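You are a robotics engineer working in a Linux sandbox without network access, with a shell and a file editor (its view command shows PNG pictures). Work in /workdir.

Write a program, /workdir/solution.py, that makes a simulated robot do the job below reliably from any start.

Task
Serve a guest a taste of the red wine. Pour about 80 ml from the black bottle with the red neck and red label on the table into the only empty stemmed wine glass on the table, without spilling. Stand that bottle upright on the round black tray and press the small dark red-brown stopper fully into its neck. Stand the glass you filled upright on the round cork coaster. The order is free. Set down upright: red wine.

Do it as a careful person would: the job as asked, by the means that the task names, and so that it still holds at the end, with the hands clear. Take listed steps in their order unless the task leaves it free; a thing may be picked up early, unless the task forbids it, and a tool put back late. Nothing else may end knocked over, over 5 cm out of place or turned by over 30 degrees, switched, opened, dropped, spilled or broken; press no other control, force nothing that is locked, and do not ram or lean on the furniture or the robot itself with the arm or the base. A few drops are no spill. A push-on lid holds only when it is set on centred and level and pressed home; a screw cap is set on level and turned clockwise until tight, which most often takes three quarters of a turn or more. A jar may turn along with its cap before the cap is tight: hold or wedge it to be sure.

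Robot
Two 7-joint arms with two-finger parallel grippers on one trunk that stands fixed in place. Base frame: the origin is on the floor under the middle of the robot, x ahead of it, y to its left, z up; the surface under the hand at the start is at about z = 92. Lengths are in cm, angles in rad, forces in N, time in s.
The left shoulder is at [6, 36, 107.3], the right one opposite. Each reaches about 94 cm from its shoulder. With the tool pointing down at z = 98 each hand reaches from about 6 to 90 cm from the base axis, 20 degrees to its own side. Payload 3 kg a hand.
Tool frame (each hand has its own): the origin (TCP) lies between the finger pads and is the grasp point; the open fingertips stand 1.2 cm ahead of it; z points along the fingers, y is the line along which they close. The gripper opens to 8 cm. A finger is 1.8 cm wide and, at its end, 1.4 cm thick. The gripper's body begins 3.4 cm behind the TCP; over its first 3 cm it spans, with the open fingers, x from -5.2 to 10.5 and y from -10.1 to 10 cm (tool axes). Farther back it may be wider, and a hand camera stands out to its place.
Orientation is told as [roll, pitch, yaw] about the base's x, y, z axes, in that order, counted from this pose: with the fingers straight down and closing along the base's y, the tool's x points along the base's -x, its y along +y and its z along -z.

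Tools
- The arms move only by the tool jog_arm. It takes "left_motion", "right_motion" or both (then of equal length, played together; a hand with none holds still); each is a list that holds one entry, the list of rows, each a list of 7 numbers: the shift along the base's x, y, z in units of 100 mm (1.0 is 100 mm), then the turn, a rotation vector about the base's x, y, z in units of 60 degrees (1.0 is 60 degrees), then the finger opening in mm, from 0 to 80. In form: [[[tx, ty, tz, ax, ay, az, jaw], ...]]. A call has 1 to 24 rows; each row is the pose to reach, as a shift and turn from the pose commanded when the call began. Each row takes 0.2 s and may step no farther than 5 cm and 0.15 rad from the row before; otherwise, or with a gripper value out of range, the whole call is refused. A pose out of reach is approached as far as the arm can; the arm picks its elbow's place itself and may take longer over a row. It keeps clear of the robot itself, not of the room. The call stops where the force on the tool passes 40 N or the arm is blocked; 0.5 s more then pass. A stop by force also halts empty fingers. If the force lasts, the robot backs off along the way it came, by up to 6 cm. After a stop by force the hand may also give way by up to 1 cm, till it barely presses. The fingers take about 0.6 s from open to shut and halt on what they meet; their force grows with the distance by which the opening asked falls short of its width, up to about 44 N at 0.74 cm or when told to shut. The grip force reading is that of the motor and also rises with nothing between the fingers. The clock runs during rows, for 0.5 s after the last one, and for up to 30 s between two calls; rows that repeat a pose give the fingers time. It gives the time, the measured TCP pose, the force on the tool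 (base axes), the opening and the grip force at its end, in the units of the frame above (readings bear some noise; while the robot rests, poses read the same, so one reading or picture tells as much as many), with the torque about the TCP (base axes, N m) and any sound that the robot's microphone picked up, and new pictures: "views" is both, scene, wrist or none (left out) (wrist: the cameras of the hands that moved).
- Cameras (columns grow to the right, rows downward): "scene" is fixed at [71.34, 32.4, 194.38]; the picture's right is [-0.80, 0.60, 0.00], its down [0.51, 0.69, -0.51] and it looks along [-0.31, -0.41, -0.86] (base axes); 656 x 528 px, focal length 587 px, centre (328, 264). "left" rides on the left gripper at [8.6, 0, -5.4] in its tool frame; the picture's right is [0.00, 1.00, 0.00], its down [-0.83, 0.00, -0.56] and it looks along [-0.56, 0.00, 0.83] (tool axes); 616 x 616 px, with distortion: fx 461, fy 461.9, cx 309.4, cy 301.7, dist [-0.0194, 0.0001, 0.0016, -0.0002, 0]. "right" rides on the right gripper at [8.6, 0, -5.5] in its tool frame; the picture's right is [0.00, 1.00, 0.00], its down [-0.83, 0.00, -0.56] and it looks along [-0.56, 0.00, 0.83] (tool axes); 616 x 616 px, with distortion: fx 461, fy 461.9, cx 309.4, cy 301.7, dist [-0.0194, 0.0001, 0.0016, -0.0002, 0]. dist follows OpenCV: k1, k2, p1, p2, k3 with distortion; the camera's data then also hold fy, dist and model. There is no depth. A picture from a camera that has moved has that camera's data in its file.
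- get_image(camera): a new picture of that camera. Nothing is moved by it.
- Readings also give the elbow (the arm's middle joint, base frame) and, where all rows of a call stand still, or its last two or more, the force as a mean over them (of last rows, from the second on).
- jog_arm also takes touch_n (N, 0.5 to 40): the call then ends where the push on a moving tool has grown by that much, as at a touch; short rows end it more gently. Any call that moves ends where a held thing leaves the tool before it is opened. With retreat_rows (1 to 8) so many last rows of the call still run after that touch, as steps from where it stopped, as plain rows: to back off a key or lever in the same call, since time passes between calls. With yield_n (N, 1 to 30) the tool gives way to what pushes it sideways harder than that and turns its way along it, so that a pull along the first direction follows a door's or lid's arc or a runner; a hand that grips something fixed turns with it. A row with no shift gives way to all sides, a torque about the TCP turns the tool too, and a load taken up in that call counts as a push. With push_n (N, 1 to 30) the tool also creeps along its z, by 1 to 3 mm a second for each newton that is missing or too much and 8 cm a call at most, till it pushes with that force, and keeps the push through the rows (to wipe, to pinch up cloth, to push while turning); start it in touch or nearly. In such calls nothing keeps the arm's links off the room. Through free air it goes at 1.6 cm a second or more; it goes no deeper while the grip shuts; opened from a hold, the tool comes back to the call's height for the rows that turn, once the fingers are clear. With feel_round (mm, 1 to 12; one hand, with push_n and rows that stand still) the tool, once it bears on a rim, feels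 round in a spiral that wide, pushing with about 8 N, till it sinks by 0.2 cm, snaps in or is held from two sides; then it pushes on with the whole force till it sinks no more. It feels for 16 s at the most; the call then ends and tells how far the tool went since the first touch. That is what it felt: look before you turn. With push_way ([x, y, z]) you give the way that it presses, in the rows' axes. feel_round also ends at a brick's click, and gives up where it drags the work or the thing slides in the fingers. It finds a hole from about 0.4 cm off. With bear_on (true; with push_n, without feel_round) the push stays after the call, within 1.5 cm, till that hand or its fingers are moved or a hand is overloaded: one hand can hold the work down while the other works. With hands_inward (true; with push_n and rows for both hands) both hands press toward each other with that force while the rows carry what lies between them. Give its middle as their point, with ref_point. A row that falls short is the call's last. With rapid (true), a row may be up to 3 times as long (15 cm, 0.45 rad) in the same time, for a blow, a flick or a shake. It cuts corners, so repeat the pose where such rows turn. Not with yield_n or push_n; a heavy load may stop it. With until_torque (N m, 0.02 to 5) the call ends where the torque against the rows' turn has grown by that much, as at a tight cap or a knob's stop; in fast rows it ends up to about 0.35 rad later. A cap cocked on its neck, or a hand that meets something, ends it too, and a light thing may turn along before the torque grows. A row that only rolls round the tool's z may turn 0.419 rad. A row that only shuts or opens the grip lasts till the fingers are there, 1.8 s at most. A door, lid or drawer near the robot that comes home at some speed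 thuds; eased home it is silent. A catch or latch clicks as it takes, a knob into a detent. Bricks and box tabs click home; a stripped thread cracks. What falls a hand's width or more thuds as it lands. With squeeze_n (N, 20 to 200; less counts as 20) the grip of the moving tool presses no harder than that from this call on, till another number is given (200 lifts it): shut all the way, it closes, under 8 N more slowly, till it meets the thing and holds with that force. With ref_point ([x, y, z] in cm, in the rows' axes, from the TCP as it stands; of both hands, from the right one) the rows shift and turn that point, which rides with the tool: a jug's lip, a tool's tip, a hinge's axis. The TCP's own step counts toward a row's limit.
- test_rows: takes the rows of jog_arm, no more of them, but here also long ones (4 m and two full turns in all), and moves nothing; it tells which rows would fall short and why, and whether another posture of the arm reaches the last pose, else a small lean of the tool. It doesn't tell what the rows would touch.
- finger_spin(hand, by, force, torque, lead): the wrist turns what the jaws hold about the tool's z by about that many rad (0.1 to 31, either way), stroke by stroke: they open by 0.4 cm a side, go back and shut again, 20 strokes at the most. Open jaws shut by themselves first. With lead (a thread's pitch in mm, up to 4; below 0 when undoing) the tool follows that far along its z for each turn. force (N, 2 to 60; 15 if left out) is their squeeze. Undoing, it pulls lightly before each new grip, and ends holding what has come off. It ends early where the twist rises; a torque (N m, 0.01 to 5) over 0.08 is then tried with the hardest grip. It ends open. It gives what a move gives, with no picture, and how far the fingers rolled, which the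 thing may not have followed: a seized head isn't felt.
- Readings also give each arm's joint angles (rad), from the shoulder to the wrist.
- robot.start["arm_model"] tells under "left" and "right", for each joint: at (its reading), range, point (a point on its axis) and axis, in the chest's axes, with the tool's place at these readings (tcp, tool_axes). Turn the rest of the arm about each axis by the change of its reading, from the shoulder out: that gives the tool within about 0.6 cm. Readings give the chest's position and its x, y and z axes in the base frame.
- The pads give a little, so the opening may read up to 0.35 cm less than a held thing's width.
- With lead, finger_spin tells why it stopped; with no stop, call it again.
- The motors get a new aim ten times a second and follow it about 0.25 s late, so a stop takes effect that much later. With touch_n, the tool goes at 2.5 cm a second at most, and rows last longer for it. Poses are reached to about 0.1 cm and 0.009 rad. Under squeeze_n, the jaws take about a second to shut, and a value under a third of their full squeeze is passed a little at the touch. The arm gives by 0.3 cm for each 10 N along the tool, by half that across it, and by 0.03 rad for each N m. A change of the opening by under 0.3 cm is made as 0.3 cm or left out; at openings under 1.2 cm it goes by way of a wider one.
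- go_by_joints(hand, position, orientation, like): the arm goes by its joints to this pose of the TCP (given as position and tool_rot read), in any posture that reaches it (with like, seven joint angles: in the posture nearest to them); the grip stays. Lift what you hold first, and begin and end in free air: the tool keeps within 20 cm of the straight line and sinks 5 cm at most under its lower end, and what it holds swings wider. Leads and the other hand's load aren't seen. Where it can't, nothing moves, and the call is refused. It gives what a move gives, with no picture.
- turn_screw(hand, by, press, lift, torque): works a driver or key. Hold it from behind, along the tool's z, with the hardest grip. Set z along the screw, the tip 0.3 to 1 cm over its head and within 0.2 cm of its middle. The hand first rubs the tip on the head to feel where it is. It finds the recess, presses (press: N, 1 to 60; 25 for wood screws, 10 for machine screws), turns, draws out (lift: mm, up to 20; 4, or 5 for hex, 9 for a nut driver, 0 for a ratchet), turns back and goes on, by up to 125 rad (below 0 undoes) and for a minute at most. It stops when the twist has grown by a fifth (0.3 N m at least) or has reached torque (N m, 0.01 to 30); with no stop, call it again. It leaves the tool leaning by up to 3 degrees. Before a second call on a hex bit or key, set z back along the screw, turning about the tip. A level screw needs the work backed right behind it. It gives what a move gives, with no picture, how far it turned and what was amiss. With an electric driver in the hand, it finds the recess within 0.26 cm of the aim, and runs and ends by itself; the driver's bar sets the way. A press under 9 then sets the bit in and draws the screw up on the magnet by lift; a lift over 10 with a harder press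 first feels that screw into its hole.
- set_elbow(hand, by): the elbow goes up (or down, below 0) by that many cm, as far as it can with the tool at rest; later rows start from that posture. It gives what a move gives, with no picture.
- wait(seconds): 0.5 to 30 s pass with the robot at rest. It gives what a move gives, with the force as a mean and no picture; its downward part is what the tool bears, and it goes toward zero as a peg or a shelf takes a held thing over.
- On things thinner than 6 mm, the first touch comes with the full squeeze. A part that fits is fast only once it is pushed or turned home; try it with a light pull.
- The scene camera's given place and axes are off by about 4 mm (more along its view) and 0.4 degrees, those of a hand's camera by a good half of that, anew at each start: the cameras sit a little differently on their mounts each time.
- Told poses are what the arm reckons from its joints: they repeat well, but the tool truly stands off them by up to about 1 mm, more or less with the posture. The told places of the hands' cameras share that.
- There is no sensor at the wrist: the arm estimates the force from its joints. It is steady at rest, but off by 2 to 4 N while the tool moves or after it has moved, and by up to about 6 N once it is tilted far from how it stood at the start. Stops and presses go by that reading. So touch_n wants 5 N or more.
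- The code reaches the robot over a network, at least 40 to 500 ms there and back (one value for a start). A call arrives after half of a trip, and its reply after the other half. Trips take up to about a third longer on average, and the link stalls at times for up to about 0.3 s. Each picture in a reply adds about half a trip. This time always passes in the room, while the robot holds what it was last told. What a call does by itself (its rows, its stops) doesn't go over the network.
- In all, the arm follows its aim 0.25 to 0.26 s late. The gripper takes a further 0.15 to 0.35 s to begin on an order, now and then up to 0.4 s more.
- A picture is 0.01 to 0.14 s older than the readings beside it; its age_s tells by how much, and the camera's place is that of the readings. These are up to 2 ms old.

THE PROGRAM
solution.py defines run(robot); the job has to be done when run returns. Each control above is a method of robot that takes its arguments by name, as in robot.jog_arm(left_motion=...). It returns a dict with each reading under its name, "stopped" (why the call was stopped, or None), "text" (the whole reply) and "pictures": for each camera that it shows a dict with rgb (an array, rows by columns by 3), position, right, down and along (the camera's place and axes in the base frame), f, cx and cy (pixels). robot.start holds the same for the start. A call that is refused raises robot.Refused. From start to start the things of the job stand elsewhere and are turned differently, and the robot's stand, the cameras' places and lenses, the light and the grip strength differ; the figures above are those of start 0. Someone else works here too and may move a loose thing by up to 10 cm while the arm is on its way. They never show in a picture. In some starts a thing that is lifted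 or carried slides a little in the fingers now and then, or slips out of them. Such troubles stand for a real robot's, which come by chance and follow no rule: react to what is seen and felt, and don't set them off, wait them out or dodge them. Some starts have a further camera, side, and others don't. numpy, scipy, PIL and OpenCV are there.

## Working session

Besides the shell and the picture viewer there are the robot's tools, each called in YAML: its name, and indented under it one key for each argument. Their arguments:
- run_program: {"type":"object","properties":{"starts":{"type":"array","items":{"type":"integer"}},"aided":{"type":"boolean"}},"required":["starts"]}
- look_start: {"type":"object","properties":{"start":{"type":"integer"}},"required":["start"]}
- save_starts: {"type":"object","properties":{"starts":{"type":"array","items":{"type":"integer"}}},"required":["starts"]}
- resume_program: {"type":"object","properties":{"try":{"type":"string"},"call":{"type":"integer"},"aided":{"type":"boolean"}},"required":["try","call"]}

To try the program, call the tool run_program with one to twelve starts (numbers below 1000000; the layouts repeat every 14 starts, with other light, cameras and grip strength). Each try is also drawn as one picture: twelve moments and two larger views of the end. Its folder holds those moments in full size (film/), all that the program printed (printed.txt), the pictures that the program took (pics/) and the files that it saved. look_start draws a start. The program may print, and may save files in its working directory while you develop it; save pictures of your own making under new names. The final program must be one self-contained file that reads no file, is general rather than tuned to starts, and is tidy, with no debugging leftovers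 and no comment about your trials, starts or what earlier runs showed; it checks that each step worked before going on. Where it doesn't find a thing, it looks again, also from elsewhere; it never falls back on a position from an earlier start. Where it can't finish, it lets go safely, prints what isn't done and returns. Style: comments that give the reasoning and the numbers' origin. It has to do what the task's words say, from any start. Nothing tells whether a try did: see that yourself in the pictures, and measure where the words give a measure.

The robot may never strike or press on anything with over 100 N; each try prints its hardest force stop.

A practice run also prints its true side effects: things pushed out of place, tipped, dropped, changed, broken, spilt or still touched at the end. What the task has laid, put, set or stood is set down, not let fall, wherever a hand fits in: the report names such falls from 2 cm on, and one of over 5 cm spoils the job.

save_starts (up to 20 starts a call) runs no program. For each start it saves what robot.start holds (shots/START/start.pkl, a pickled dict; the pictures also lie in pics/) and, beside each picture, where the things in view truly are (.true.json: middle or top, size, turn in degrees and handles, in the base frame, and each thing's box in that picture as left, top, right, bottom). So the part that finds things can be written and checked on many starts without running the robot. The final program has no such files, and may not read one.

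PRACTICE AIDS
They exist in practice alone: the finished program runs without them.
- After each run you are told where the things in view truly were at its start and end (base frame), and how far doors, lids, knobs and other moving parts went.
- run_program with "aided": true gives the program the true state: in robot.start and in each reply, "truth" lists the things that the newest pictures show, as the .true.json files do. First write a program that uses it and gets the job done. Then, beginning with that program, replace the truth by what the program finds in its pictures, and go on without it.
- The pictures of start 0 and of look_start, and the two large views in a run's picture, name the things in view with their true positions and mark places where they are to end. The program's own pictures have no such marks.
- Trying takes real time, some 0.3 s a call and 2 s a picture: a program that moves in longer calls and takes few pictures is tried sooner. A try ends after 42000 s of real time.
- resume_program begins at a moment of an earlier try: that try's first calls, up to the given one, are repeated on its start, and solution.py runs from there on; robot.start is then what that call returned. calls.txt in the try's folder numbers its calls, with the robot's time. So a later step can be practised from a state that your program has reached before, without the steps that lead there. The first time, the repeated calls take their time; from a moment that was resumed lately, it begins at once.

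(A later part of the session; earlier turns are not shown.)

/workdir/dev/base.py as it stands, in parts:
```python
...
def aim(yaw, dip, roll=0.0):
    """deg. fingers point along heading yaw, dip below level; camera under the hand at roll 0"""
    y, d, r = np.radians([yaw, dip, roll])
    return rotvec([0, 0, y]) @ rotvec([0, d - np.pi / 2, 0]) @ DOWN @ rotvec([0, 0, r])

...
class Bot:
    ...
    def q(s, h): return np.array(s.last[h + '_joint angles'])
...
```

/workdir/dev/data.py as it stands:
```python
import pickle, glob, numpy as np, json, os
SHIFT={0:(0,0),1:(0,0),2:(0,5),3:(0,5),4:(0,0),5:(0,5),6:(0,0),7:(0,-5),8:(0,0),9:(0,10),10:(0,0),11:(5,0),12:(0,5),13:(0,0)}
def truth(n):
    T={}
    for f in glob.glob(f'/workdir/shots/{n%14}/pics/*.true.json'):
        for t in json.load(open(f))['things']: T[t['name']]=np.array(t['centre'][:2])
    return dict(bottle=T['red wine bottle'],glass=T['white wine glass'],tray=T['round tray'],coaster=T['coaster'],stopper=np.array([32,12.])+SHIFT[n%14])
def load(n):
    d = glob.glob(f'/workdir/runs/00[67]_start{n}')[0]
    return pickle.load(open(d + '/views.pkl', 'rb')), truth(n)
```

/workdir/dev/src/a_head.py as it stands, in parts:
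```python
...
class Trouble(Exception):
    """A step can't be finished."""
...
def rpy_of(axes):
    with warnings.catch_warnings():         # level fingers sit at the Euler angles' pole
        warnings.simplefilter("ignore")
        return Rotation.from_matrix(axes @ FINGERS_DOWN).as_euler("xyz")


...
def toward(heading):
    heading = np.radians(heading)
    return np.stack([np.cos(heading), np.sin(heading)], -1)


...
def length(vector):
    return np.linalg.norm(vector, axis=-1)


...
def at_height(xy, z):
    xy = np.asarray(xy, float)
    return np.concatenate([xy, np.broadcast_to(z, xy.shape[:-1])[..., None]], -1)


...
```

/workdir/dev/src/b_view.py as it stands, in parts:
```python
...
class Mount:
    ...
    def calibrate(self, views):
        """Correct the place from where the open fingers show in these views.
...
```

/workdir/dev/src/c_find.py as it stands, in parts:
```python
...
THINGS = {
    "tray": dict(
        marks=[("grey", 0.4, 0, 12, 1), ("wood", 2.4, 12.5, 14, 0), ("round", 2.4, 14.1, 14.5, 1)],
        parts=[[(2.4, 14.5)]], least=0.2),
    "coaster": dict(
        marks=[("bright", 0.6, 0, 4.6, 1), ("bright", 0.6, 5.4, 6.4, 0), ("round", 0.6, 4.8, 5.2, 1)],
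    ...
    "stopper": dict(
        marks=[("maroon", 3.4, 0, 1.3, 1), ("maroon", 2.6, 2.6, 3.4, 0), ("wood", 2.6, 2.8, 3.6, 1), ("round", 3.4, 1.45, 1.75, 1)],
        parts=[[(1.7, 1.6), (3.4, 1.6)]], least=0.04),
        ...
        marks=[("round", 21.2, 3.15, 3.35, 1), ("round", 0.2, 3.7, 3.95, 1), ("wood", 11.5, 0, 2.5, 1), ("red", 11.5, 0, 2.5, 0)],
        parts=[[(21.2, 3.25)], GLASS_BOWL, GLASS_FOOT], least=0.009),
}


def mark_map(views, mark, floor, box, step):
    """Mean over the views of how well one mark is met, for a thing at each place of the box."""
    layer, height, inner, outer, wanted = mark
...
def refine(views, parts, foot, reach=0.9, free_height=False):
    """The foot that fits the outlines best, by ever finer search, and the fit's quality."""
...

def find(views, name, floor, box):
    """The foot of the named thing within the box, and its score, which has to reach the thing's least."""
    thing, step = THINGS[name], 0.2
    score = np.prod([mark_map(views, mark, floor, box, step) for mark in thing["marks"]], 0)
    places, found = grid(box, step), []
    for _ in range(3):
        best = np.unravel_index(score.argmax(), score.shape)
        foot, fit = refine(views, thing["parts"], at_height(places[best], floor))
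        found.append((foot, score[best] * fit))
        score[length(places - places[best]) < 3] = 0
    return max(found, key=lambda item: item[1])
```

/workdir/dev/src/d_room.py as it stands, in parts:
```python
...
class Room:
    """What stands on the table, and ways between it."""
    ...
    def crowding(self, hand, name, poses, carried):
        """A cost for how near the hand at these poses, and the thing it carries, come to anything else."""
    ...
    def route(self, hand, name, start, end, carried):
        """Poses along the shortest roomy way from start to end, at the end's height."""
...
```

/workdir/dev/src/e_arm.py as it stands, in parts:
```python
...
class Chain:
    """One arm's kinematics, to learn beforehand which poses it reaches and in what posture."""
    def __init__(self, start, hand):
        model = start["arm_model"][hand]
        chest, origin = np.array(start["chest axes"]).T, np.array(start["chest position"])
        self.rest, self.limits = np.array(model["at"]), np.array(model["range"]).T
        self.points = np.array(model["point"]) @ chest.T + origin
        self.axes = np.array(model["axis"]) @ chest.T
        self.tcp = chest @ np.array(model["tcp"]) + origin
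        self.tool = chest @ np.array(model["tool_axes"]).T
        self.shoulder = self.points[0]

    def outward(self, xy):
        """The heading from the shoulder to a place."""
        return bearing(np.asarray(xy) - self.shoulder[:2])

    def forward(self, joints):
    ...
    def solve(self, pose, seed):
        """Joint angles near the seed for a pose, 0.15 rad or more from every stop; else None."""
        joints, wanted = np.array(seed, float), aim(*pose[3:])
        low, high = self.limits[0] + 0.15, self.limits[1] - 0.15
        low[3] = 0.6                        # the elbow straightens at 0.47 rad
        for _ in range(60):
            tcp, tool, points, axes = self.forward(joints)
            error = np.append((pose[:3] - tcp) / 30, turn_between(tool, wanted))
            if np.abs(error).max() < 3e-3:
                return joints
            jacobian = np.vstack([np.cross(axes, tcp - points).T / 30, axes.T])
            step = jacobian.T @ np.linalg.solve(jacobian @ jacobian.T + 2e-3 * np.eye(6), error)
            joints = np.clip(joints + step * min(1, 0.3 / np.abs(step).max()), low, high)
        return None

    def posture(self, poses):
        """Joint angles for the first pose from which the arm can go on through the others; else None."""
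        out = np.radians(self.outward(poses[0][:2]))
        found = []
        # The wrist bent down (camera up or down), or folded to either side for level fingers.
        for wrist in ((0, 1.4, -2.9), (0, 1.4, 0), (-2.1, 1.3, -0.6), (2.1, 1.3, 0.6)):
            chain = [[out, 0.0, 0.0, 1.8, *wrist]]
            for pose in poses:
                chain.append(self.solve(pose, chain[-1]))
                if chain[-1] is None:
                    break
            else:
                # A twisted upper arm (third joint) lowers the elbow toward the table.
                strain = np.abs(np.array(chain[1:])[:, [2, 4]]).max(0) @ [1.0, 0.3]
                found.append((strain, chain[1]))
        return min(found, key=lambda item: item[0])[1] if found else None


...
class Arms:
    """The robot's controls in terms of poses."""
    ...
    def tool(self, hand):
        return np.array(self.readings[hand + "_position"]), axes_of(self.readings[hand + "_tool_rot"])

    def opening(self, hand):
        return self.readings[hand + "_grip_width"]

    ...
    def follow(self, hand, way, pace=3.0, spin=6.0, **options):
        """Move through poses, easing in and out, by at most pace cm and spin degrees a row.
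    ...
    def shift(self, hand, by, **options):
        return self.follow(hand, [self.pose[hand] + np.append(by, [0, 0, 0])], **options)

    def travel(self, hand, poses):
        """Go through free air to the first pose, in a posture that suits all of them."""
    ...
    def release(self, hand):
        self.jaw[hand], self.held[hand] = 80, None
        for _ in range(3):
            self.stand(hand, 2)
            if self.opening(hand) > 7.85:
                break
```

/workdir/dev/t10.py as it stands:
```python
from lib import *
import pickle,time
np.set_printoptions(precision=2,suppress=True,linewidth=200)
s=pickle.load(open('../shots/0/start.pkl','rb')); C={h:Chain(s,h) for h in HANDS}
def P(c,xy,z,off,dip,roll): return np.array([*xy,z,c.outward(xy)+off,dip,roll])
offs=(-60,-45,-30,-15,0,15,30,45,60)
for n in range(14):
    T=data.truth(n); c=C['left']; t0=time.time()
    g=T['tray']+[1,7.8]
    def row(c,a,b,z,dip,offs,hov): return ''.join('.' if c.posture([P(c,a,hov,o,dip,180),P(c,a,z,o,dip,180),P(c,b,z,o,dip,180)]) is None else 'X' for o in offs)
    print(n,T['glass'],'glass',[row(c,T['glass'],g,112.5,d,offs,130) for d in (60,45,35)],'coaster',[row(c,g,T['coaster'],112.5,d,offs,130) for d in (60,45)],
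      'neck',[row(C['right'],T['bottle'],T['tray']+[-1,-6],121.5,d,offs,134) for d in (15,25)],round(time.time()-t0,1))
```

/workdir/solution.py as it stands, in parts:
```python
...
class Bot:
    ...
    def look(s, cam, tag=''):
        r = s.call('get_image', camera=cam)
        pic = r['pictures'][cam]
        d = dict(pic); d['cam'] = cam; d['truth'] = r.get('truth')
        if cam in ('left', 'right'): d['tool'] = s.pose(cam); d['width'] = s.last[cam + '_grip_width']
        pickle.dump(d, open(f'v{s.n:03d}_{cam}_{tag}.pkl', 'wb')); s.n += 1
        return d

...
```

```bash
cd /workdir/dev; python3 - <<'E'
s=open('src/c_find.py').read()
s=s.replace(''' ("wood", 2.6, 2.8, 3.6, 1),''','')
s=s.replace('''GLASS_FOOT], least=0.009),
''','''GLASS_FOOT], least=0.009),
    # Once moved or filled, the glass has no bare wood behind its bowl, and wine hides its foot.
    "moved glass": dict(
        marks=[("round", 21.2, 3.15, 3.35, 1), ("red", 11.5, 0, 2.5, 0)],
        parts=[[(21.2, 3.25)], GLASS_BOWL], least=0.06),
''')
s=s.replace('''def find(views, name, floor, box):
    """The foot of the named thing within the box, and its score, which has to reach the thing's least."""''','''def find(views, name, floor, box, taken=()):
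    """The likeliest foot of a thing within the box and away from taken places, and its score."""''')
s=s.replace('''    for _ in range(3):
        best''','''    for place in taken:
        score[length(places - place[:2]) < 5] = 0
    for _ in range(3):
        best''')
open('src/c_find.py','w').write(s)
E
cat > src/g_job.py <<'E'

# ---------------------------------------------------------------- the job

# How each thing is taken from above.
#   height: of the TCP; width: what the jaws then read; touch: the force that ends a set-down.
#   looks: places (back, up) from the grasp where the hand stops to look on its way in.
# The glass is taken just under its rim, where it is narrow enough for the 8 cm jaws,
# and only with 25 N. The camera is on top there, so that it looks down on the rim.
GRIPS = {
    "glass": dict(hands=("left", "right"), height=GLASS_H - 0.7, dips=(60, 45, 35), roll=180,
                  squeeze=25, width=7.35, touch=5, looks=[(0, 14), (0, 4.5)]),
    "bottle": dict(hands=("right", "left"), height=29.5, dips=(15,), roll=180,
                   squeeze=200, width=3.0, touch=10, looks=[(4, 8), (4, 0)]),
    "stopper": dict(hands=("left", "right"), height=STOPPER_H - 0.3, dips=(90,), roll=0,
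                    squeeze=200, width=3.1, touch=5, looks=[(0, 20), (0, 6.9)]),
}
SUPPORT = {"tray": TRAY_FLOOR, "coaster": COASTER_H}
TRANSIT = 46.0      # TCP height for long moves: they may sink 5 cm, and the hand still clears the bottle
CARRY = 4.0         # a carried foot passes over the tray's 2.4 cm rim, yet hasn't far to fall
MOVED_BY = 13.0     # others move a thing by 10 cm at most
# Where glass and bottle stand on the tray (ahead, left of its middle, as the pouring hand
# sees it). The floor has 12.6 cm radius, and the 20 cm wide palms need 14 cm between them.
ON_TRAY = {"glass": (1.0, 7.6), "bottle": (-1.0, -6.0)}


class Job:
    def __init__(self, robot):
        self.arms = Arms(robot)
        self.at = {}                        # each thing's foot
        self.floor = TABLE_Z
        self.room = None
        self.surveys = 0
        self.kind = {name: name for name in ("tray", "coaster", "stopper", "bottle", "glass")}
        self.load = {}                      # hand: (thing, the pose at which it was lifted)
        self.poured = 0.0

    # ------------------------------------------------------------ looking

    def survey(self):
        """Look at the whole table from above; each further survey looks from other places."""
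        arms, z = self.arms, self.floor + TRANSIT
        aside = 6 * toward(130 * self.surveys) * (self.surveys > 0)
        views = {hand: [] for hand in HANDS}
        if self.surveys == 0:
            views = {hand: [arms.view(hand, arms.robot.start["pictures"][hand])] for hand in HANDS}
        self.surveys += 1
        for hand, x, y, heading in (("left", 38, 26, 0), ("right", 38, -22, 0), ("right", 66, -26, 0),
                                    ("left", 66, 24, 0), ("left", 62, 0, -20)):
            arms.travel(hand, [np.array([x + aside[0], y + aside[1], z + 2, heading, 54, 180])])
            views[hand].append(arms.look(hand, settle=False))
            if (hand, x) == ("right", 66):
                self.park("right")
        for hand in HANDS:
            arms.mounts[hand].calibrate(views[hand])
        views = views["left"] + views["right"]
        for name in self.kind:
            if not self.locate(name, views, anywhere=self.kind[name] == name):
                raise Trouble(f"the {name} wasn't found")
            if name == "tray" and self.room is None:
                # Triangulation is good to 0.5 cm, so only a clear difference overrules the told height.
                seen = refine(views, THINGS[name]["parts"], self.at[name], 2.5, free_height=True)[0]
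                if abs(seen[2] - self.floor) > 1.0:
                    self.floor, self.at[name] = seen[2], seen
        self.room = Room(views, self.at, self.floor, {hand: arms.chains[hand].shoulder for hand in HANDS})

    def ground(self, xy):
        """The height of what a thing standing at this place stands on."""
        for name, radius in (("tray", 12.6), ("coaster", 5.0)):
            if name in self.at and length(xy - self.at[name][:2]) < radius:
                return self.floor + SUPPORT[name]
        return self.floor

    def locate(self, name, views, anywhere=False):
        """Find a thing in these views, near its last place or anywhere, and note where it is."""
        kind, box, floor, taken = self.kind[name], AREA, self.floor, []
        if not anywhere:
            x, y, floor = self.at[name]
            box = (x - MOVED_BY, x + MOVED_BY, y - MOVED_BY, y + MOVED_BY)
            taken = [self.at["bottle"]] if name == "glass" else []
        foot, score = find(views, kind, floor, box, taken)
        if name not in SUPPORT and self.ground(foot[:2]) != floor:
            foot = refine(views, THINGS[kind]["parts"], at_height(foot[:2], self.ground(foot[:2])))[0]
        found = score >= THINGS[kind]["least"]
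        self.note(name, foot, score, found)
        if found:
            self.at[name] = foot
        return found

    def note(self, *a): pass

    def park(self, hand):
        """Swing an idle arm out to its own side."""
        chain = self.arms.chains[hand]
        heading = 62.0 * np.sign(chain.shoulder[1])
        pose = np.array([*(chain.shoulder[:2] + 36 * toward(heading)), self.floor + TRANSIT, heading, 60, 180])
        if length(pose[:3] - self.arms.tool(hand)[0]) > 2:
            self.arms.travel(hand, [pose])

    def overlook(self, hand, name):
        """A slanting view of a thing's place, in which a bowl doesn't hide what it stands on."""
        chain, xy = self.arms.chains[hand], self.at[name][:2]
        for offset in np.array([-35, 0, -70, 35, -100, 70]) * np.sign(chain.shoulder[1]):
            heading = chain.outward(xy) + offset
            pose = np.array([*(xy - 22 * toward(heading)), self.floor + TRANSIT, heading, 45, 180])
            if chain.posture([pose]) is not None:
                self.arms.travel(hand, [pose])
                return self.arms.look(hand)
        raise Trouble(f"the {hand} camera can't be brought over the {name}")

    # ------------------------------------------------------------ taking and setting down

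    def stances(self, hand, name, foot, dips):
        """Poses that hold a thing with its foot there, the roomiest first, each with its cost."""
        grip, chain, found = GRIPS[name], self.arms.chains[hand], []
        offsets = np.arange(-75.0, 76, 15)
        # Level fingers are easiest turned 40 degrees outward, steep ones 15 degrees to the left.
        easiest = 40 * np.sign(chain.shoulder[1]) if name == "bottle" else 15
        for dip in dips:
            poses = np.array([[*(foot + grip["height"] * UP), chain.outward(foot[:2]) + offset, dip, grip["roll"]]
                              for offset in offsets])
            costs = self.room.crowding(hand, name, poses, None) + ((offsets - easiest) / 40) ** 2
            found += zip(costs + (dips[0] - dip) / 20, poses)
        return sorted(found, key=lambda item: item[0])

    def approach(self, name, pose):
        """The way in to a grasp: a pose at transit height, then those for looking."""
        way = [pose + [*(-back * toward(pose[3])), up, 0, 0, 0] for back, up in GRIPS[name]["looks"]]
        return [np.array([*way[0][:2], self.floor + TRANSIT, *pose[3:]])] + way

    def landing(self, hand, name, goal, before):
        """The pose that holds a thing over the goal, for an arm that comes by way of these poses."""
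        over = at_height(goal[:2], max(goal[2], self.floor + CARRY))
        for _, pose in self.stances(hand, name, goal, [before[-1][4]])[:8]:
            pose = np.append(over + GRIPS[name]["height"] * UP, pose[3:])
            if self.arms.chains[hand].posture(before + [(before[-1] + pose) / 2, pose]) is not None:
                return pose
        return None

    def plan(self, name, goal):
        """A hand and its grasp pose, with which the thing also gets to the goal."""
        for hand in GRIPS[name]["hands"]:
            for cost, grasp in self.stances(hand, name, self.at[name], GRIPS[name]["dips"]):
                way = [self.approach(name, grasp)[0], grasp]
                if cost < 40 and self.arms.chains[hand].posture(way) is not None:
                    end = self.landing(hand, name, goal, way)
                    if end is not None:
                        return hand, grasp, end
        raise Trouble(f"no hand can bring the {name} to its place")

    def take(self, name, goal):
        """Grasp a thing, looking again and again on the way in. Returns the hand that holds it."""
        arms, grip = self.arms, GRIPS[name]
        for _ in range(4):
            hand, grasp, end = self.plan(name, goal)
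            other = HANDS[hand == "left"]
            if hand == "right" and name == "bottle":
                self.overlook(other, "tray")        # a held bottle hides the tray from its own camera
            else:
                self.park(other)
            arms.travel(hand, [self.approach(name, grasp)[0], grasp, (grasp + end) / 2, end])
            if self.home_in(hand, name, grasp):
                arms.grip(hand, grip["squeeze"], grip["width"])
                self.load[hand] = name, arms.pose[hand].copy()
                return hand
            self.rise(hand)
        raise Trouble(f"the {name} keeps moving")

    def home_in(self, hand, name, grasp):
        """Bring the open jaws round a thing; False if it has moved so far that a new plan is due."""
        def grasp_now():
            return np.append(self.at[name] + GRIPS[name]["height"] * UP, grasp[3:])

        last = len(GRIPS[name]["looks"])
        for stage in [*range(last), last, last, last]:
            before = self.at[name]
            self.arms.follow(hand, [self.approach(name, grasp_now())[stage]])
            if not self.locate(name, [self.arms.look(hand)]):
                raise Trouble(f"the {name} isn't to be seen under the hand")
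            if length(self.at[name][:2] - grasp[:2]) > 2.5:
                return False
            if stage == last and length(self.at[name] - before) < 0.2:
                break
        self.arms.follow(hand, [self.approach(name, grasp_now())[last]])
        if self.arms.follow(hand, [grasp_now()], pace=1.0, touch_n=7):
            raise Trouble(f"the hand met something on its way round the {name}")
        return True

    def rise(self, hand):
        """Take an empty hand up to transit height; level fingers first draw back from what is between them."""
        pose = self.arms.pose[hand]
        if pose[2] < self.floor + TRANSIT - 1:
            back = pose - [*(7 * toward(pose[3]) * (pose[4] < 30)), 0, 0, 0, 0]
            self.arms.follow(hand, [back])
            self.arms.follow(hand, [np.array([*back[:2], self.floor + TRANSIT, *pose[3:]])], pace=4.5)

    def lower(self, hand, name, height, ground):
        """Sink a thing held at that height till it stands. Returns how much too early it touched."""
        drop = self.arms.tool(hand)[0][2] - height - self.floor + 1.0
        if not self.arms.shift(hand, -drop * UP, pace=0.45, touch_n=GRIPS[name]["touch"]):
            raise Trouble(f"the {name} met nothing to stand on")
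        return self.arms.tool(hand)[0][2] - height - ground

    def carry(self, hand, name, end, short=0.0):
        way = self.room.route(hand, name, self.arms.pose[hand], end, GRIPS[name]["height"])
        way = way[length(way[:, :2] - end[:2]) >= short]
        if len(way):
            self.arms.follow(hand, way, pace=2.5, spin=4.0)

    def bring(self, name, target, offset, tolerance):
        """See to it that the glass or bottle stands on the target, at that offset from its middle."""
        arms, height = self.arms, GRIPS[name]["height"]

        def goal():
            return self.at[target] + at_height(offset, SUPPORT[target])

        for _ in range(4):
            if length(self.at[name] - goal()) < tolerance:
                return
            hand = self.take(name, goal())
            arms.shift(hand, (self.floor + CARRY - self.at[name][2]) * UP, pace=1.0)
            # Look for the target from 11 cm off, where the load doesn't hide it, and again over it.
            for short in (11, 0, 0, 0):
                aimed = goal()
                end = self.landing(hand, name, aimed, [arms.pose[hand]])
                if end is None:
                    raise Trouble(f"the {target} has moved out of this grasp's reach")
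                self.carry(hand, name, end, short)
                self.locate(target, [arms.look("left" if name == "bottle" else hand)])
                if short == 0 and length(goal() - aimed) < 0.5:
                    break
            # Touching far too early means a rim or some other thing under the foot.
            if self.lower(hand, name, height, goal()[2]) > 1.5:
                raise Trouble(f"the {name} doesn't come down on the {target}")
            self.put(hand)
            view = self.overlook(hand, target)
            if not (self.locate(target, [view]) and self.locate(name, [view])):
                raise Trouble(f"the {name} isn't to be seen on the {target}")
        raise Trouble(f"the {name} doesn't stay on the {target}")

    def put(self, hand):
        """Let go of a thing that stands, and withdraw."""
        name, _ = self.load.pop(hand)
        xy = self.arms.tool(hand)[0][:2]
        self.at[name] = at_height(xy, self.ground(xy))
        if name == "glass":
            self.kind[name] = "moved glass"
        self.arms.release(hand)
        self.rise(hand)

    def pouring_heading(self):
        # With level fingers the right wrist rolls freely only when turned some 38 degrees outward.
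        return self.arms.chains["right"].outward(self.at["tray"][:2] + [0, -6]) - 38

    def onto_tray(self, name):
        heading, (ahead, left) = self.pouring_heading(), ON_TRAY[name]
        self.bring(name, "tray", ahead * toward(heading) + left * toward(heading + 90), 1.2)

E
cat > lib.py <<'E'
import glob
for f in sorted(glob.glob('/workdir/dev/src/[a-y]_*.py')): exec(compile(open(f).read(),f,'exec'))
import data, pickle
np.set_printoptions(precision=2,suppress=True,linewidth=200)
E
cat > hooks.py <<'E'

# ---- DEV HOOKS
import pickle, time
np.set_printoptions(precision=2, suppress=True, linewidth=200)
LOG = open('log.txt', 'w'); NV = [0]; TRUTH = {}
TN = {'red wine bottle': 'bottle', 'white wine glass': 'glass', 'round tray': 'tray', 'coaster': 'coaster', 'red wine stopper': 'stopper'}
def log(*a): print(*a, file=LOG, flush=True)
def _truth(r):
    for t in (r.get('truth') or []):
        if t['name'] in TN: TRUTH[TN[t['name']]] = np.array([*t['centre'][:2], t['foot_top_z'][0], t['tilt']])
_call = Arms.call
def call(self, control, **kw):
    try: s = _call(self, control, **kw)
    except Trouble as t:
        log('REFUSED', t); raise
    h = kw.get('hand') or ('left' if 'left_motion' in kw else 'right' if 'right_motion' in kw else None)
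    r = self.readings
    if h: log(f"{r['clock']:6.1f} {control[:4]} {h[0]} {self.tool(h)[0]} q{np.array(r[h + '_joint angles']).round(1)} F{np.array(r[h + '_wrist_force']).round(0)} w{r[h + '_grip_width']}", {k: v for k, v in kw.items() if k.endswith('_n') or k == 'feel_round'} or '', s or '', r['text'][:400].replace('\n', ' ') if ('feel_round' in kw or (s and 'touch_n' not in kw)) else '', [(k, v) for k, v in r.items() if 'sound' in k or 'heard' in k] or '')
    return s
Arms.call = call
def look(self, hand, settle=True):
    if settle: self.call('wait', seconds=0.5)
    r = self.robot.get_image(camera=hand); _truth(r)
    return self.view(hand, r['pictures'][hand])
Arms.look = look
_view = Arms.view
def view(self, hand, picture):
    v = _view(self, hand, picture); v.n = NV[0]; NV[0] += 1
    pickle.dump(dict(pic=dict(picture), tool=v.tool, opening=self.opening(hand), hand=hand, mount=(v.mount.place, v.mount.axes), truth=dict(TRUTH), clock=self.readings['clock']), open(f'v{v.n:03d}.pkl', 'wb'))
    return v
Arms.view = view
def note(self, name, foot, score, found):
    log(f'   v{NV[0] - 1:03d} {name} {foot} score {score:.3f} {"" if found else "NOT FOUND"}', 'err', foot - TRUTH[name][:3] if name in TRUTH else '', TRUTH[name][3] if name in TRUTH else '')
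Job.note = note
E
cat > z1.py <<'E'
def run(robot):
    j = Job(robot)
    try:
        j.survey(); log('floor', j.floor, [m.place for m in j.arms.mounts.values()])
        j.onto_tray('glass'); j.onto_tray('bottle')
    except Trouble as t:
        print('TROUBLE', t); log('TROUBLE', t)
    print({k: v.round(1).tolist() for k, v in j.at.items()})
E
cat > build.sh <<'E'
#!/bin/bash
cd /workdir/dev
if [ -z "$1" ]; then cat src/*.py > ../solution.py; else cat src/*.py hooks.py "$@" > ../solution.py; fi
python3 -m py_compile ../solution.py
E
chmod +x build.sh; ./build.sh z1.py; python3 -m pyflakes ../solution.py 2>/dev/null | head
```

```text
(no output)
```

run_program:
  starts: [0,7,9,11]
  aided: true

```text
start 0: the program ran to its end; ended at 0 s after 1 calls; force stops 0; side effects: none; picture: runs/008_start0/film.png
truly, at the start (base frame, cm): red wine bottle middle [71.6, -8.0, 108.6], turned -160.0 degrees; white wine glass middle [73.3, 3.6, 102.6], turned -91.0 degrees; round tray middle [50.3, 2.2, 93.2], turned -88.0 degrees; coaster middle [27.5, -27.7, 92.3], turned 16.0 degrees
truly, at the end (base frame, cm): red wine bottle middle [71.6, -8.0, 108.6], turned -160.0 degrees; white wine glass middle [73.3, 3.6, 102.6], turned -91.0 degrees; round tray middle [50.3, 2.2, 93.2], turned -88.0 degrees; coaster middle [27.5, -27.7, 92.3], turned 16.0 degrees
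TROUBLE go_by_joints was refused: it found no way there; nothing moved
{}

start 7: the program ran to its end; ended at 0 s after 1 calls; force stops 0; side effects: none; picture: runs/008_start7/film.png
truly, at the start (base frame, cm): red wine bottle middle [86.1, -34.3, 108.6], turned -3.0 degrees; white wine glass middle [63.9, -18.6, 102.6], turned -98.0 degrees; round tray middle [61.6, 7.7, 93.2], turned -92.0 degrees; coaster middle [37.1, -27.6, 92.3], turned -89.0 degrees
truly, at the end (base frame, cm): red wine bottle middle [86.1, -34.3, 108.6], turned -3.0 degrees; white wine glass middle [63.9, -18.6, 102.6], turned -98.0 degrees; round tray middle [61.6, 7.7, 93.2], turned -92.0 degrees; coaster middle [37.1, -27.6, 92.3], turned -89.0 degrees
TROUBLE go_by_joints was refused: it found no way there; nothing moved
{}

start 9: the program ran to its end; ended at 0 s after 1 calls; force stops 0; side effects: none; picture: runs/008_start9/film.png
truly, at the start (base frame, cm): red wine bottle middle [85.0, -11.7, 108.6], turned 113.0 degrees; white wine glass middle [77.7, 14.5, 102.6], turned -5.0 degrees; round tray middle [55.3, 20.0, 93.2], turned 94.0 degrees; coaster middle [30.2, 4.6, 92.3], turned -132.0 degrees
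truly, at the end (base frame, cm): red wine bottle middle [85.0, -11.7, 108.6], turned 113.0 degrees; white wine glass middle [77.7, 14.5, 102.6], turned -5.0 degrees; round tray middle [55.3, 20.0, 93.2], turned 94.0 degrees; coaster middle [30.2, 4.6, 92.3], turned -132.0 degrees
TROUBLE go_by_joints was refused: it found no way there; nothing moved
{}

start 11: the program ran to its end; ended at 0 s after 1 calls; force stops 0; side effects: none; picture: runs/008_start11/film.png
truly, at the start (base frame, cm): red wine bottle middle [74.7, -23.2, 108.6], turned 151.0 degrees; white wine glass middle [81.2, 1.8, 102.6], turned -96.0 degrees; round tray middle [57.8, 10.2, 93.2], turned -103.0 degrees; coaster middle [32.0, -33.2, 92.3], turned 31.0 degrees
truly, at the end (base frame, cm): red wine bottle middle [74.7, -23.2, 108.6], turned 151.0 degrees; white wine glass middle [81.2, 1.8, 102.6], turned -96.0 degrees; round tray middle [57.8, 10.2, 93.2], turned -103.0 degrees; coaster middle [32.0, -33.2, 92.3], turned 31.0 degrees
TROUBLE go_by_joints was refused: it found no way there; nothing moved
{}
```

```bash
cd /workdir/dev; cat ../runs/008_start0/calls.txt; python3 - <<'E'
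from lib import *
s=pickle.load(open('../shots/0/start.pkl','rb')); C={h:Chain(s,h) for h in HANDS}
c=C['left']; p=np.array([38,26,140,0,54,180.]); q=c.posture([p]); print(q, rpy_of(aim(*p[3:])))
for t in np.linspace(0,1,6): 
    f=c.forward(c.rest+(q-c.rest)*t); print(f[0],f[2][3])
E
grep -n "go_by_joints" -A3 ../runs/003_start6/calls.txt | head; grep -n -i "joints" ../runs/003_start6/printed.txt | head -3
```

```text
[ 0.55 -0.91 -0.05  2.19 -0.34  1.31 -2.64] [0.   0.63 3.14]
[ 39.73  10.54 140.16] [  5.44  34.79 139.93]
[ 39.63  13.6  140.67] [  1.79  36.98 139.67]
[ 39.41  16.87 141.01] [ -1.71  39.31 138.86]
[ 39.06  20.17 141.05] [ -4.98  41.76 137.51]
[ 38.59  23.28 140.73] [ -7.97  44.26 135.64]
[ 38.02  26.01 139.97] [-10.61  46.76 133.27]
23:23 38.4 s go_by_joints
24-24 39.7 s jog_arm
25-25 39.9 s get_image
26-26 44.7 s jog_armcat: ../runs/008_start0/calls.txt: No such file or directory
```

```bash
cd /workdir/dev; cat > z0.py <<'E'
def run(robot):
    a = Arms(robot)
    def T(hand, pose, like=True):
        pose = np.array(pose, float); q = a.chains[hand].posture([pose])
        kw = dict(like=q.tolist()) if like else {}
        try:
            a.call('go_by_joints', hand=hand, position=pose[:3].tolist(), orientation=rpy_of(aim(*pose[3:])).tolist(), **kw)
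            print('ok ', hand, pose, like, q, np.array(a.readings[hand + '_joint angles']), a.readings['clock']); return True
        except Trouble as t: print('NO ', hand, pose, like, q, t)
    T('left', [38, 26, 140, 0, 54, 180]) or T('left', [38, 26, 140, 0, 54, 180], False)
    T('left', [46, 26, 140, 0, 60, 180])
    T('left', [38, 26, 140, 0, 90, 0])
    T('left', [38, 26, 140, 0, 90, 90])
    T('left', [38, 26, 140, 0, 60, 180])
    T('left', [66, 24, 140, 0, 54, 180])
    T('left', [38, 26, 140, 0, 54, 180])
    T('right', [38, -22, 140, 0, 54, 180])
    T('right', [66, -26, 140, 0, 54, 180])
    T('right', [23, -68, 138, -62, 60, 180])
    T('left', [62, 0, 140, -20, 54, 180])
    T('left', [32, 12, 138, -20, 90, 0])
    T('left', [62, 0, 140, -20, 54, 180])
E
./build.sh z0.py
```

```text
(no output)
```

run_program:
  starts: [0]
  aided: true

```text
start 0: the program ran to its end; ended at 38 s after 14 calls; force stops 0; side effects: none; picture: runs/009_start0/film.png
truly, at the start (base frame, cm): red wine bottle middle [71.6, -8.0, 108.6], turned -160.0 degrees; white wine glass middle [73.3, 3.6, 102.6], turned -91.0 degrees; round tray middle [50.3, 2.2, 93.2], turned -88.0 degrees; coaster middle [27.5, -27.7, 92.3], turned 16.0 degrees
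truly, at the end (base frame, cm): red wine bottle middle [71.6, -8.0, 108.6], turned -160.0 degrees; white wine glass middle [73.3, 3.6, 102.6], turned -91.0 degrees; round tray middle [50.3, 2.2, 93.2], turned -88.0 degrees; coaster middle [27.5, -27.7, 92.3], turned 16.0 degrees; red wine glass middle [86.0, -9.2, 102.8], turned -90.0 degrees
NO  left [ 38.  26. 140.   0.  54. 180.] True [ 0.55 -0.91 -0.05  2.19 -0.34  1.31 -2.64] go_by_joints was refused: it found no way there; nothing moved
NO  left [ 38.  26. 140.   0.  54. 180.] False [ 0.55 -0.91 -0.05  2.19 -0.34  1.31 -2.64] go_by_joints was refused: it found no way there; nothing moved
ok  left [ 46.  26. 140.   0.  60. 180.] True [-0.04 -0.66  0.21  2.    0.05  1.27 -2.99] [-0.02 -0.66  0.19  2.    0.03  1.27 -2.98] 6.0
ok  left [ 38.  26. 140.   0.  90.   0.] True [-0.05 -0.52  0.2   1.7   0.11  1.95  0.17] [-0.04 -0.52  0.2   1.7   0.11  1.96  0.17] 11.1
ok  left [ 38.  26. 140.   0.  90.  90.] True [ 0.12 -0.51  0.11  1.7   0.06  1.95 -1.33] [ 0.17 -0.5   0.08  1.7   0.04  1.95 -1.32] 13.9
ok  left [ 38.  26. 140.   0.  60. 180.] True [ 0.55 -0.85 -0.06  2.11 -0.29  1.42 -2.67] [ 1.09 -0.91 -0.28  2.07 -0.61  1.58 -2.39] 16.3
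ok  left [ 66.  24. 140.   0.  54. 180.] True [-0.02 -0.11  0.23  1.58 -0.12  1.06 -2.9 ] [ 0.03 -0.11  0.19  1.57 -0.12  1.07 -2.89] 18.9
NO  left [ 38.  26. 140.   0.  54. 180.] True [ 0.55 -0.91 -0.05  2.19 -0.34  1.31 -2.64] go_by_joints was refused: it found no way there; nothing moved
NO  right [ 38. -22. 140.   0.  54. 180.] True [ 0.38 -0.86  0.1   2.16 -0.2   1.27 -2.67] go_by_joints was refused: it found no way there; nothing moved
ok  right [ 66. -26. 140.   0.  54. 180.] True [ 0.18 -0.12  0.01  1.6  -0.13  1.05 -2.92] [ 0.23 -0.12 -0.03  1.59 -0.14  1.06 -2.92] 24.4
ok  right [ 23. -68. 138. -62.  60. 180.] True [-1.04 -0.82 -0.02  2.16 -0.03  1.27 -3.12] [-0.96 -0.82 -0.06  2.16 -0.08  1.27 -3.08] 27.1
ok  left [ 62.   0. 140. -20.  54. 180.] True [ 0.49  0.08  0.12  1.35 -0.18  1.11 -2.85] [ 0.46  0.08  0.17  1.35 -0.19  1.11 -2.84] 28.7
ok  left [ 32.  12. 138. -20.  90.   0.] True [-0.32 -0.67  0.58  1.72  0.38  1.98 -0.04] [-0.31 -0.67  0.57  1.72  0.38  1.98 -0.04] 33.3
ok  left [ 62.   0. 140. -20.  54. 180.] True [ 0.49  0.08  0.12  1.35 -0.18  1.11 -2.85] [ 0.48  0.08  0.14  1.35 -0.19  1.11 -2.84] 37.9
```

```bash
cd /workdir/dev; python3 - <<'E'
s=open('src/e_arm.py').read()
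s=s.replace('''        low[3] = 0.6                        # the elbow straightens at 0.47 rad
''','''        low[1] = -0.8                       # the robot refuses to lay its elbow farther back
        low[3] = 0.6                        # the elbow straightens at 0.47 rad
''')
s=s.replace("out = np.radians(self.outward(poses[0][:2]))","out = np.radians(self.outward(poses[0][:2])) * np.sign(self.axes[0, 2])")
s=s.replace("        self.shoulder = self.points[0]\n","        self.shoulder = self.points[0]\n        self.side = np.sign(self.shoulder[1])\n")
open('src/e_arm.py','w').write(s)
s=open('src/g_job.py').read()
s=s.replace('''        for hand, x, y, heading in (("left", 38, 26, 0), ("right", 38, -22, 0), ("right", 66, -26, 0),
                                    ("left", 66, 24, 0), ("left", 62, 0, -20)):
            arms.travel(hand, [np.array([x + aside[0], y + aside[1], z + 2, heading, 54, 180])])''','''        for hand, x, y, heading, dip in (("left", 46, 24, 0, 70), ("right", 46, -22, 0, 70), ("right", 66, -26, 0, 54),
                                         ("left", 66, 24, 0, 54), ("left", 62, 0, -20, 54)):
            arms.travel(hand, [np.array([x + aside[0], y + aside[1], z + 2, heading, dip, 180])])''')
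s=s.replace("heading = 62.0 * np.sign(chain.shoulder[1])","heading = 62.0 * chain.side").replace("chain.shoulder[:2] + 36 * toward(heading)","chain.shoulder[:2] + 40 * toward(heading)")
s=s.replace("* np.sign(chain.shoulder[1]):","* chain.side:")
s=s.replace('''        # Level fingers are easiest turned 40 degrees outward, steep ones 15 degrees to the left.
        easiest = 40 * np.sign(chain.shoulder[1]) if name == "bottle" else 15''','''        # The wrist has most freedom with level fingers turned 40 degrees outward, steep ones 15.
        easiest = (40 if name == "bottle" else 15) * chain.side''')
open('src/g_job.py','w').write(s)
E
python3 t10.py; ./build.sh z1.py
```

```text
0 [73.3  3.6] glass ['...XXXXX.', 'X..XXXXXX', 'XX..XXXXX'] coaster ['X...XXXXX', 'XX..XXXXX'] neck ['XXXX.XXXX', 'XXXXX.XXX'] 1.7
1 [75.7 21.6] glass ['....XXXXX', 'X...XXXXX', 'XX..XXXXX'] coaster ['X..XXXXXX', 'XX.XXXXXX'] neck ['XXXX.XXXX', 'XXXXXXXXX'] 1.7
2 [75.1 23.5] glass ['....XXXXX', 'X...XXXXX', 'XX..XXXXX'] coaster ['X.XXXXXXX', 'XXXXXXXXX'] neck ['XXXX.XXXX', 'XXXXX.XXX'] 1.6
3 [75.5  8.1] glass ['...XXXXX.', 'X..XXXXXX', 'XX..XXXXX'] coaster ['X...XXXXX', 'XX.XXXXXX'] neck ['XXXX.XXXX', 'XXXXXX.XX'] 1.7
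4 [ 66.1 -11.9] glass ['...XXXX..', '...XXXXXX', 'XXXXXXXXX'] coaster ['X...XXXXX', 'XX..XXXXX'] neck ['XXXX.XXXX', 'XXXXX.XXX'] 1.7
5 [76.3 19.1] glass ['....XXXXX', 'X...XXXXX', 'XX..XXXXX'] coaster ['X..X.XXXX', 'XX.....XX'] neck ['XXXX.XXXX', '.XXXXXXX.'] 1.8
6 [74.1 15.4] glass ['....XXXXX', 'X...XXXXX', 'XX..XXXXX'] coaster ['X.XXXXXXX', 'XXXXXXXXX'] neck ['XXXX.XXXX', 'XXXXXXXXX'] 1.6
7 [ 63.9 -18.6] glass ['....XX...', '...XXXXX.', 'X.XXXXXXX'] coaster ['X...XXXXX', 'X...XXXXX'] neck ['XXXX.XXXX', '.XXXXXXX.'] 1.8
8 [74.   0.4] glass ['....XXX..', 'X..XXXXXX', 'XXXXXXXXX'] coaster ['X...XXXXX', 'XX..XXXXX'] neck ['XXXXXXXXX', 'XXXXX.XXX'] 1.7
9 [77.7 14.5] glass ['...XXXXX.', 'X..XXXXXX', 'XX..XXXXX'] coaster ['X..XXXXXX', 'XX.....XX'] neck ['.XXX.XXX.', '.XXXXX...'] 1.9
10 [74.5 10.6] glass ['....XXXXX', 'X...XXXXX', 'XX..XXXXX'] coaster ['X.XXXXXXX', 'XXXXXXXXX'] neck ['XXXX.XXXX', 'XXXXXX.XX'] 1.6
11 [81.2  1.8] glass ['.........', '...XXXX..', '...XXXXX.'] coaster ['X...XXXXX', 'XX.XXXXXX'] neck ['XXXX.XXXX', 'XXXXX.XXX'] 1.9
12 [74.4 17.9] glass ['....XXXXX', 'X...XXXXX', 'XX..XXXXX'] coaster ['X.XXXXXXX', 'XXXXXXXXX'] neck ['XXXXXXXXX', 'XXXXXXXXX'] 1.6
13 [ 70.7 -13.5] glass ['.........', '...XXXX..', '...XXXXX.'] coaster ['X...XXXXX', 'XX.XXXXXX'] neck ['XXXX.XXXX', 'XXXXXX.XX'] 1.9
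```

run_program:
  starts: [0,7,9,11]
  aided: true

```text
start 0: the program ran to its end; ended at 117 s after 71 calls; force stops 0; side effects: none; picture: runs/010_start0/film.png
truly, at the start (base frame, cm): red wine bottle middle [71.6, -8.0, 108.6], turned -160.0 degrees; white wine glass middle [73.3, 3.6, 102.6], turned -91.0 degrees; round tray middle [50.3, 2.2, 93.2], turned -88.0 degrees; coaster middle [27.5, -27.7, 92.3], turned 16.0 degrees
truly, at the end (base frame, cm): red wine bottle middle [71.6, -8.0, 108.6], turned -160.0 degrees; white wine glass middle [51.6, 9.7, 103.0], turned -65.0 degrees; round tray middle [50.3, 2.2, 93.2], turned -88.0 degrees; coaster middle [27.5, -27.7, 92.3], turned 16.0 degrees
TROUBLE the glass keeps moving
{'tray': [50.2, 2.4, 92.0], 'coaster': [27.4, -27.8, 92.0], 'stopper': [31.9, 12.2, 92.0], 'bottle': [71.4, -7.9, 92.0], 'glass': [42.7, 13.9, 92.0]}

start 7: the program ran to its end; ended at 30 s after 12 calls; force stops 0; side effects: none; picture: runs/010_start7/film.png
truly, at the start (base frame, cm): red wine bottle middle [86.1, -34.3, 108.6], turned -3.0 degrees; white wine glass middle [63.9, -18.6, 102.6], turned -98.0 degrees; round tray middle [61.6, 7.7, 93.2], turned -92.0 degrees; coaster middle [37.1, -27.6, 92.3], turned -89.0 degrees
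truly, at the end (base frame, cm): red wine bottle middle [86.1, -34.3, 108.6], turned -3.0 degrees; white wine glass middle [63.9, -18.6, 102.6], turned -98.0 degrees; round tray middle [61.6, 7.7, 93.2], turned -92.0 degrees; coaster middle [37.1, -27.6, 92.3], turned -89.0 degrees
TROUBLE go_by_joints was refused: it found no way there; nothing moved
{'tray': [61.4, 7.7, 92.0], 'coaster': [37.1, -27.7, 92.0], 'stopper': [31.9, 7.0, 92.0], 'bottle': [86.0, -34.1, 92.0], 'glass': [63.7, -18.6, 92.0]}

start 9: the program ran to its end; ended at 81 s after 43 calls; force stops 0; side effects: none; picture: runs/010_start9/film.png
truly, at the start (base frame, cm): red wine bottle middle [85.0, -11.7, 108.6], turned 113.0 degrees; white wine glass middle [77.7, 14.5, 102.6], turned -5.0 degrees; round tray middle [55.3, 20.0, 93.2], turned 94.0 degrees; coaster middle [30.2, 4.6, 92.3], turned -132.0 degrees
truly, at the end (base frame, cm): red wine bottle middle [85.0, -11.7, 108.6], turned 113.0 degrees; white wine glass middle [55.4, 27.5, 103.0], turned 2.0 degrees; round tray middle [55.3, 20.0, 93.2], turned 94.0 degrees; coaster middle [30.2, 4.6, 92.3], turned -132.0 degrees; jar lid middle [51.2, 53.3, 98.1], turned -96.0 degrees
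TROUBLE go_by_joints was refused: it found no way there; nothing moved
{'tray': [55.3, 20.0, 92.0], 'coaster': [30.1, 4.6, 92.0], 'stopper': [32.1, 22.0, 92.0], 'bottle': [84.8, -11.6, 92.0], 'glass': [55.5, 27.5, 92.4]}

start 11: the program ran to its end; ended at 31 s after 12 calls; force stops 0; side effects: none; picture: runs/010_start11/film.png
truly, at the start (base frame, cm): red wine bottle middle [74.7, -23.2, 108.6], turned 151.0 degrees; white wine glass middle [81.2, 1.8, 102.6], turned -96.0 degrees; round tray middle [57.8, 10.2, 93.2], turned -103.0 degrees; coaster middle [32.0, -33.2, 92.3], turned 31.0 degrees
truly, at the end (base frame, cm): red wine bottle middle [74.7, -23.2, 108.6], turned 151.0 degrees; white wine glass middle [81.2, 1.8, 102.6], turned -96.0 degrees; round tray middle [57.8, 10.2, 93.2], turned -103.0 degrees; coaster middle [32.0, -33.2, 92.3], turned 31.0 degrees
TROUBLE go_by_joints was refused: it found no way there; nothing moved
{'tray': [57.6, 10.3, 92.0], 'coaster': [32.0, -33.2, 92.0], 'stopper': [36.9, 12.1, 92.0], 'bottle': [74.5, -23.2, 92.0], 'glass': [81.1, 1.8, 92.0]}
```

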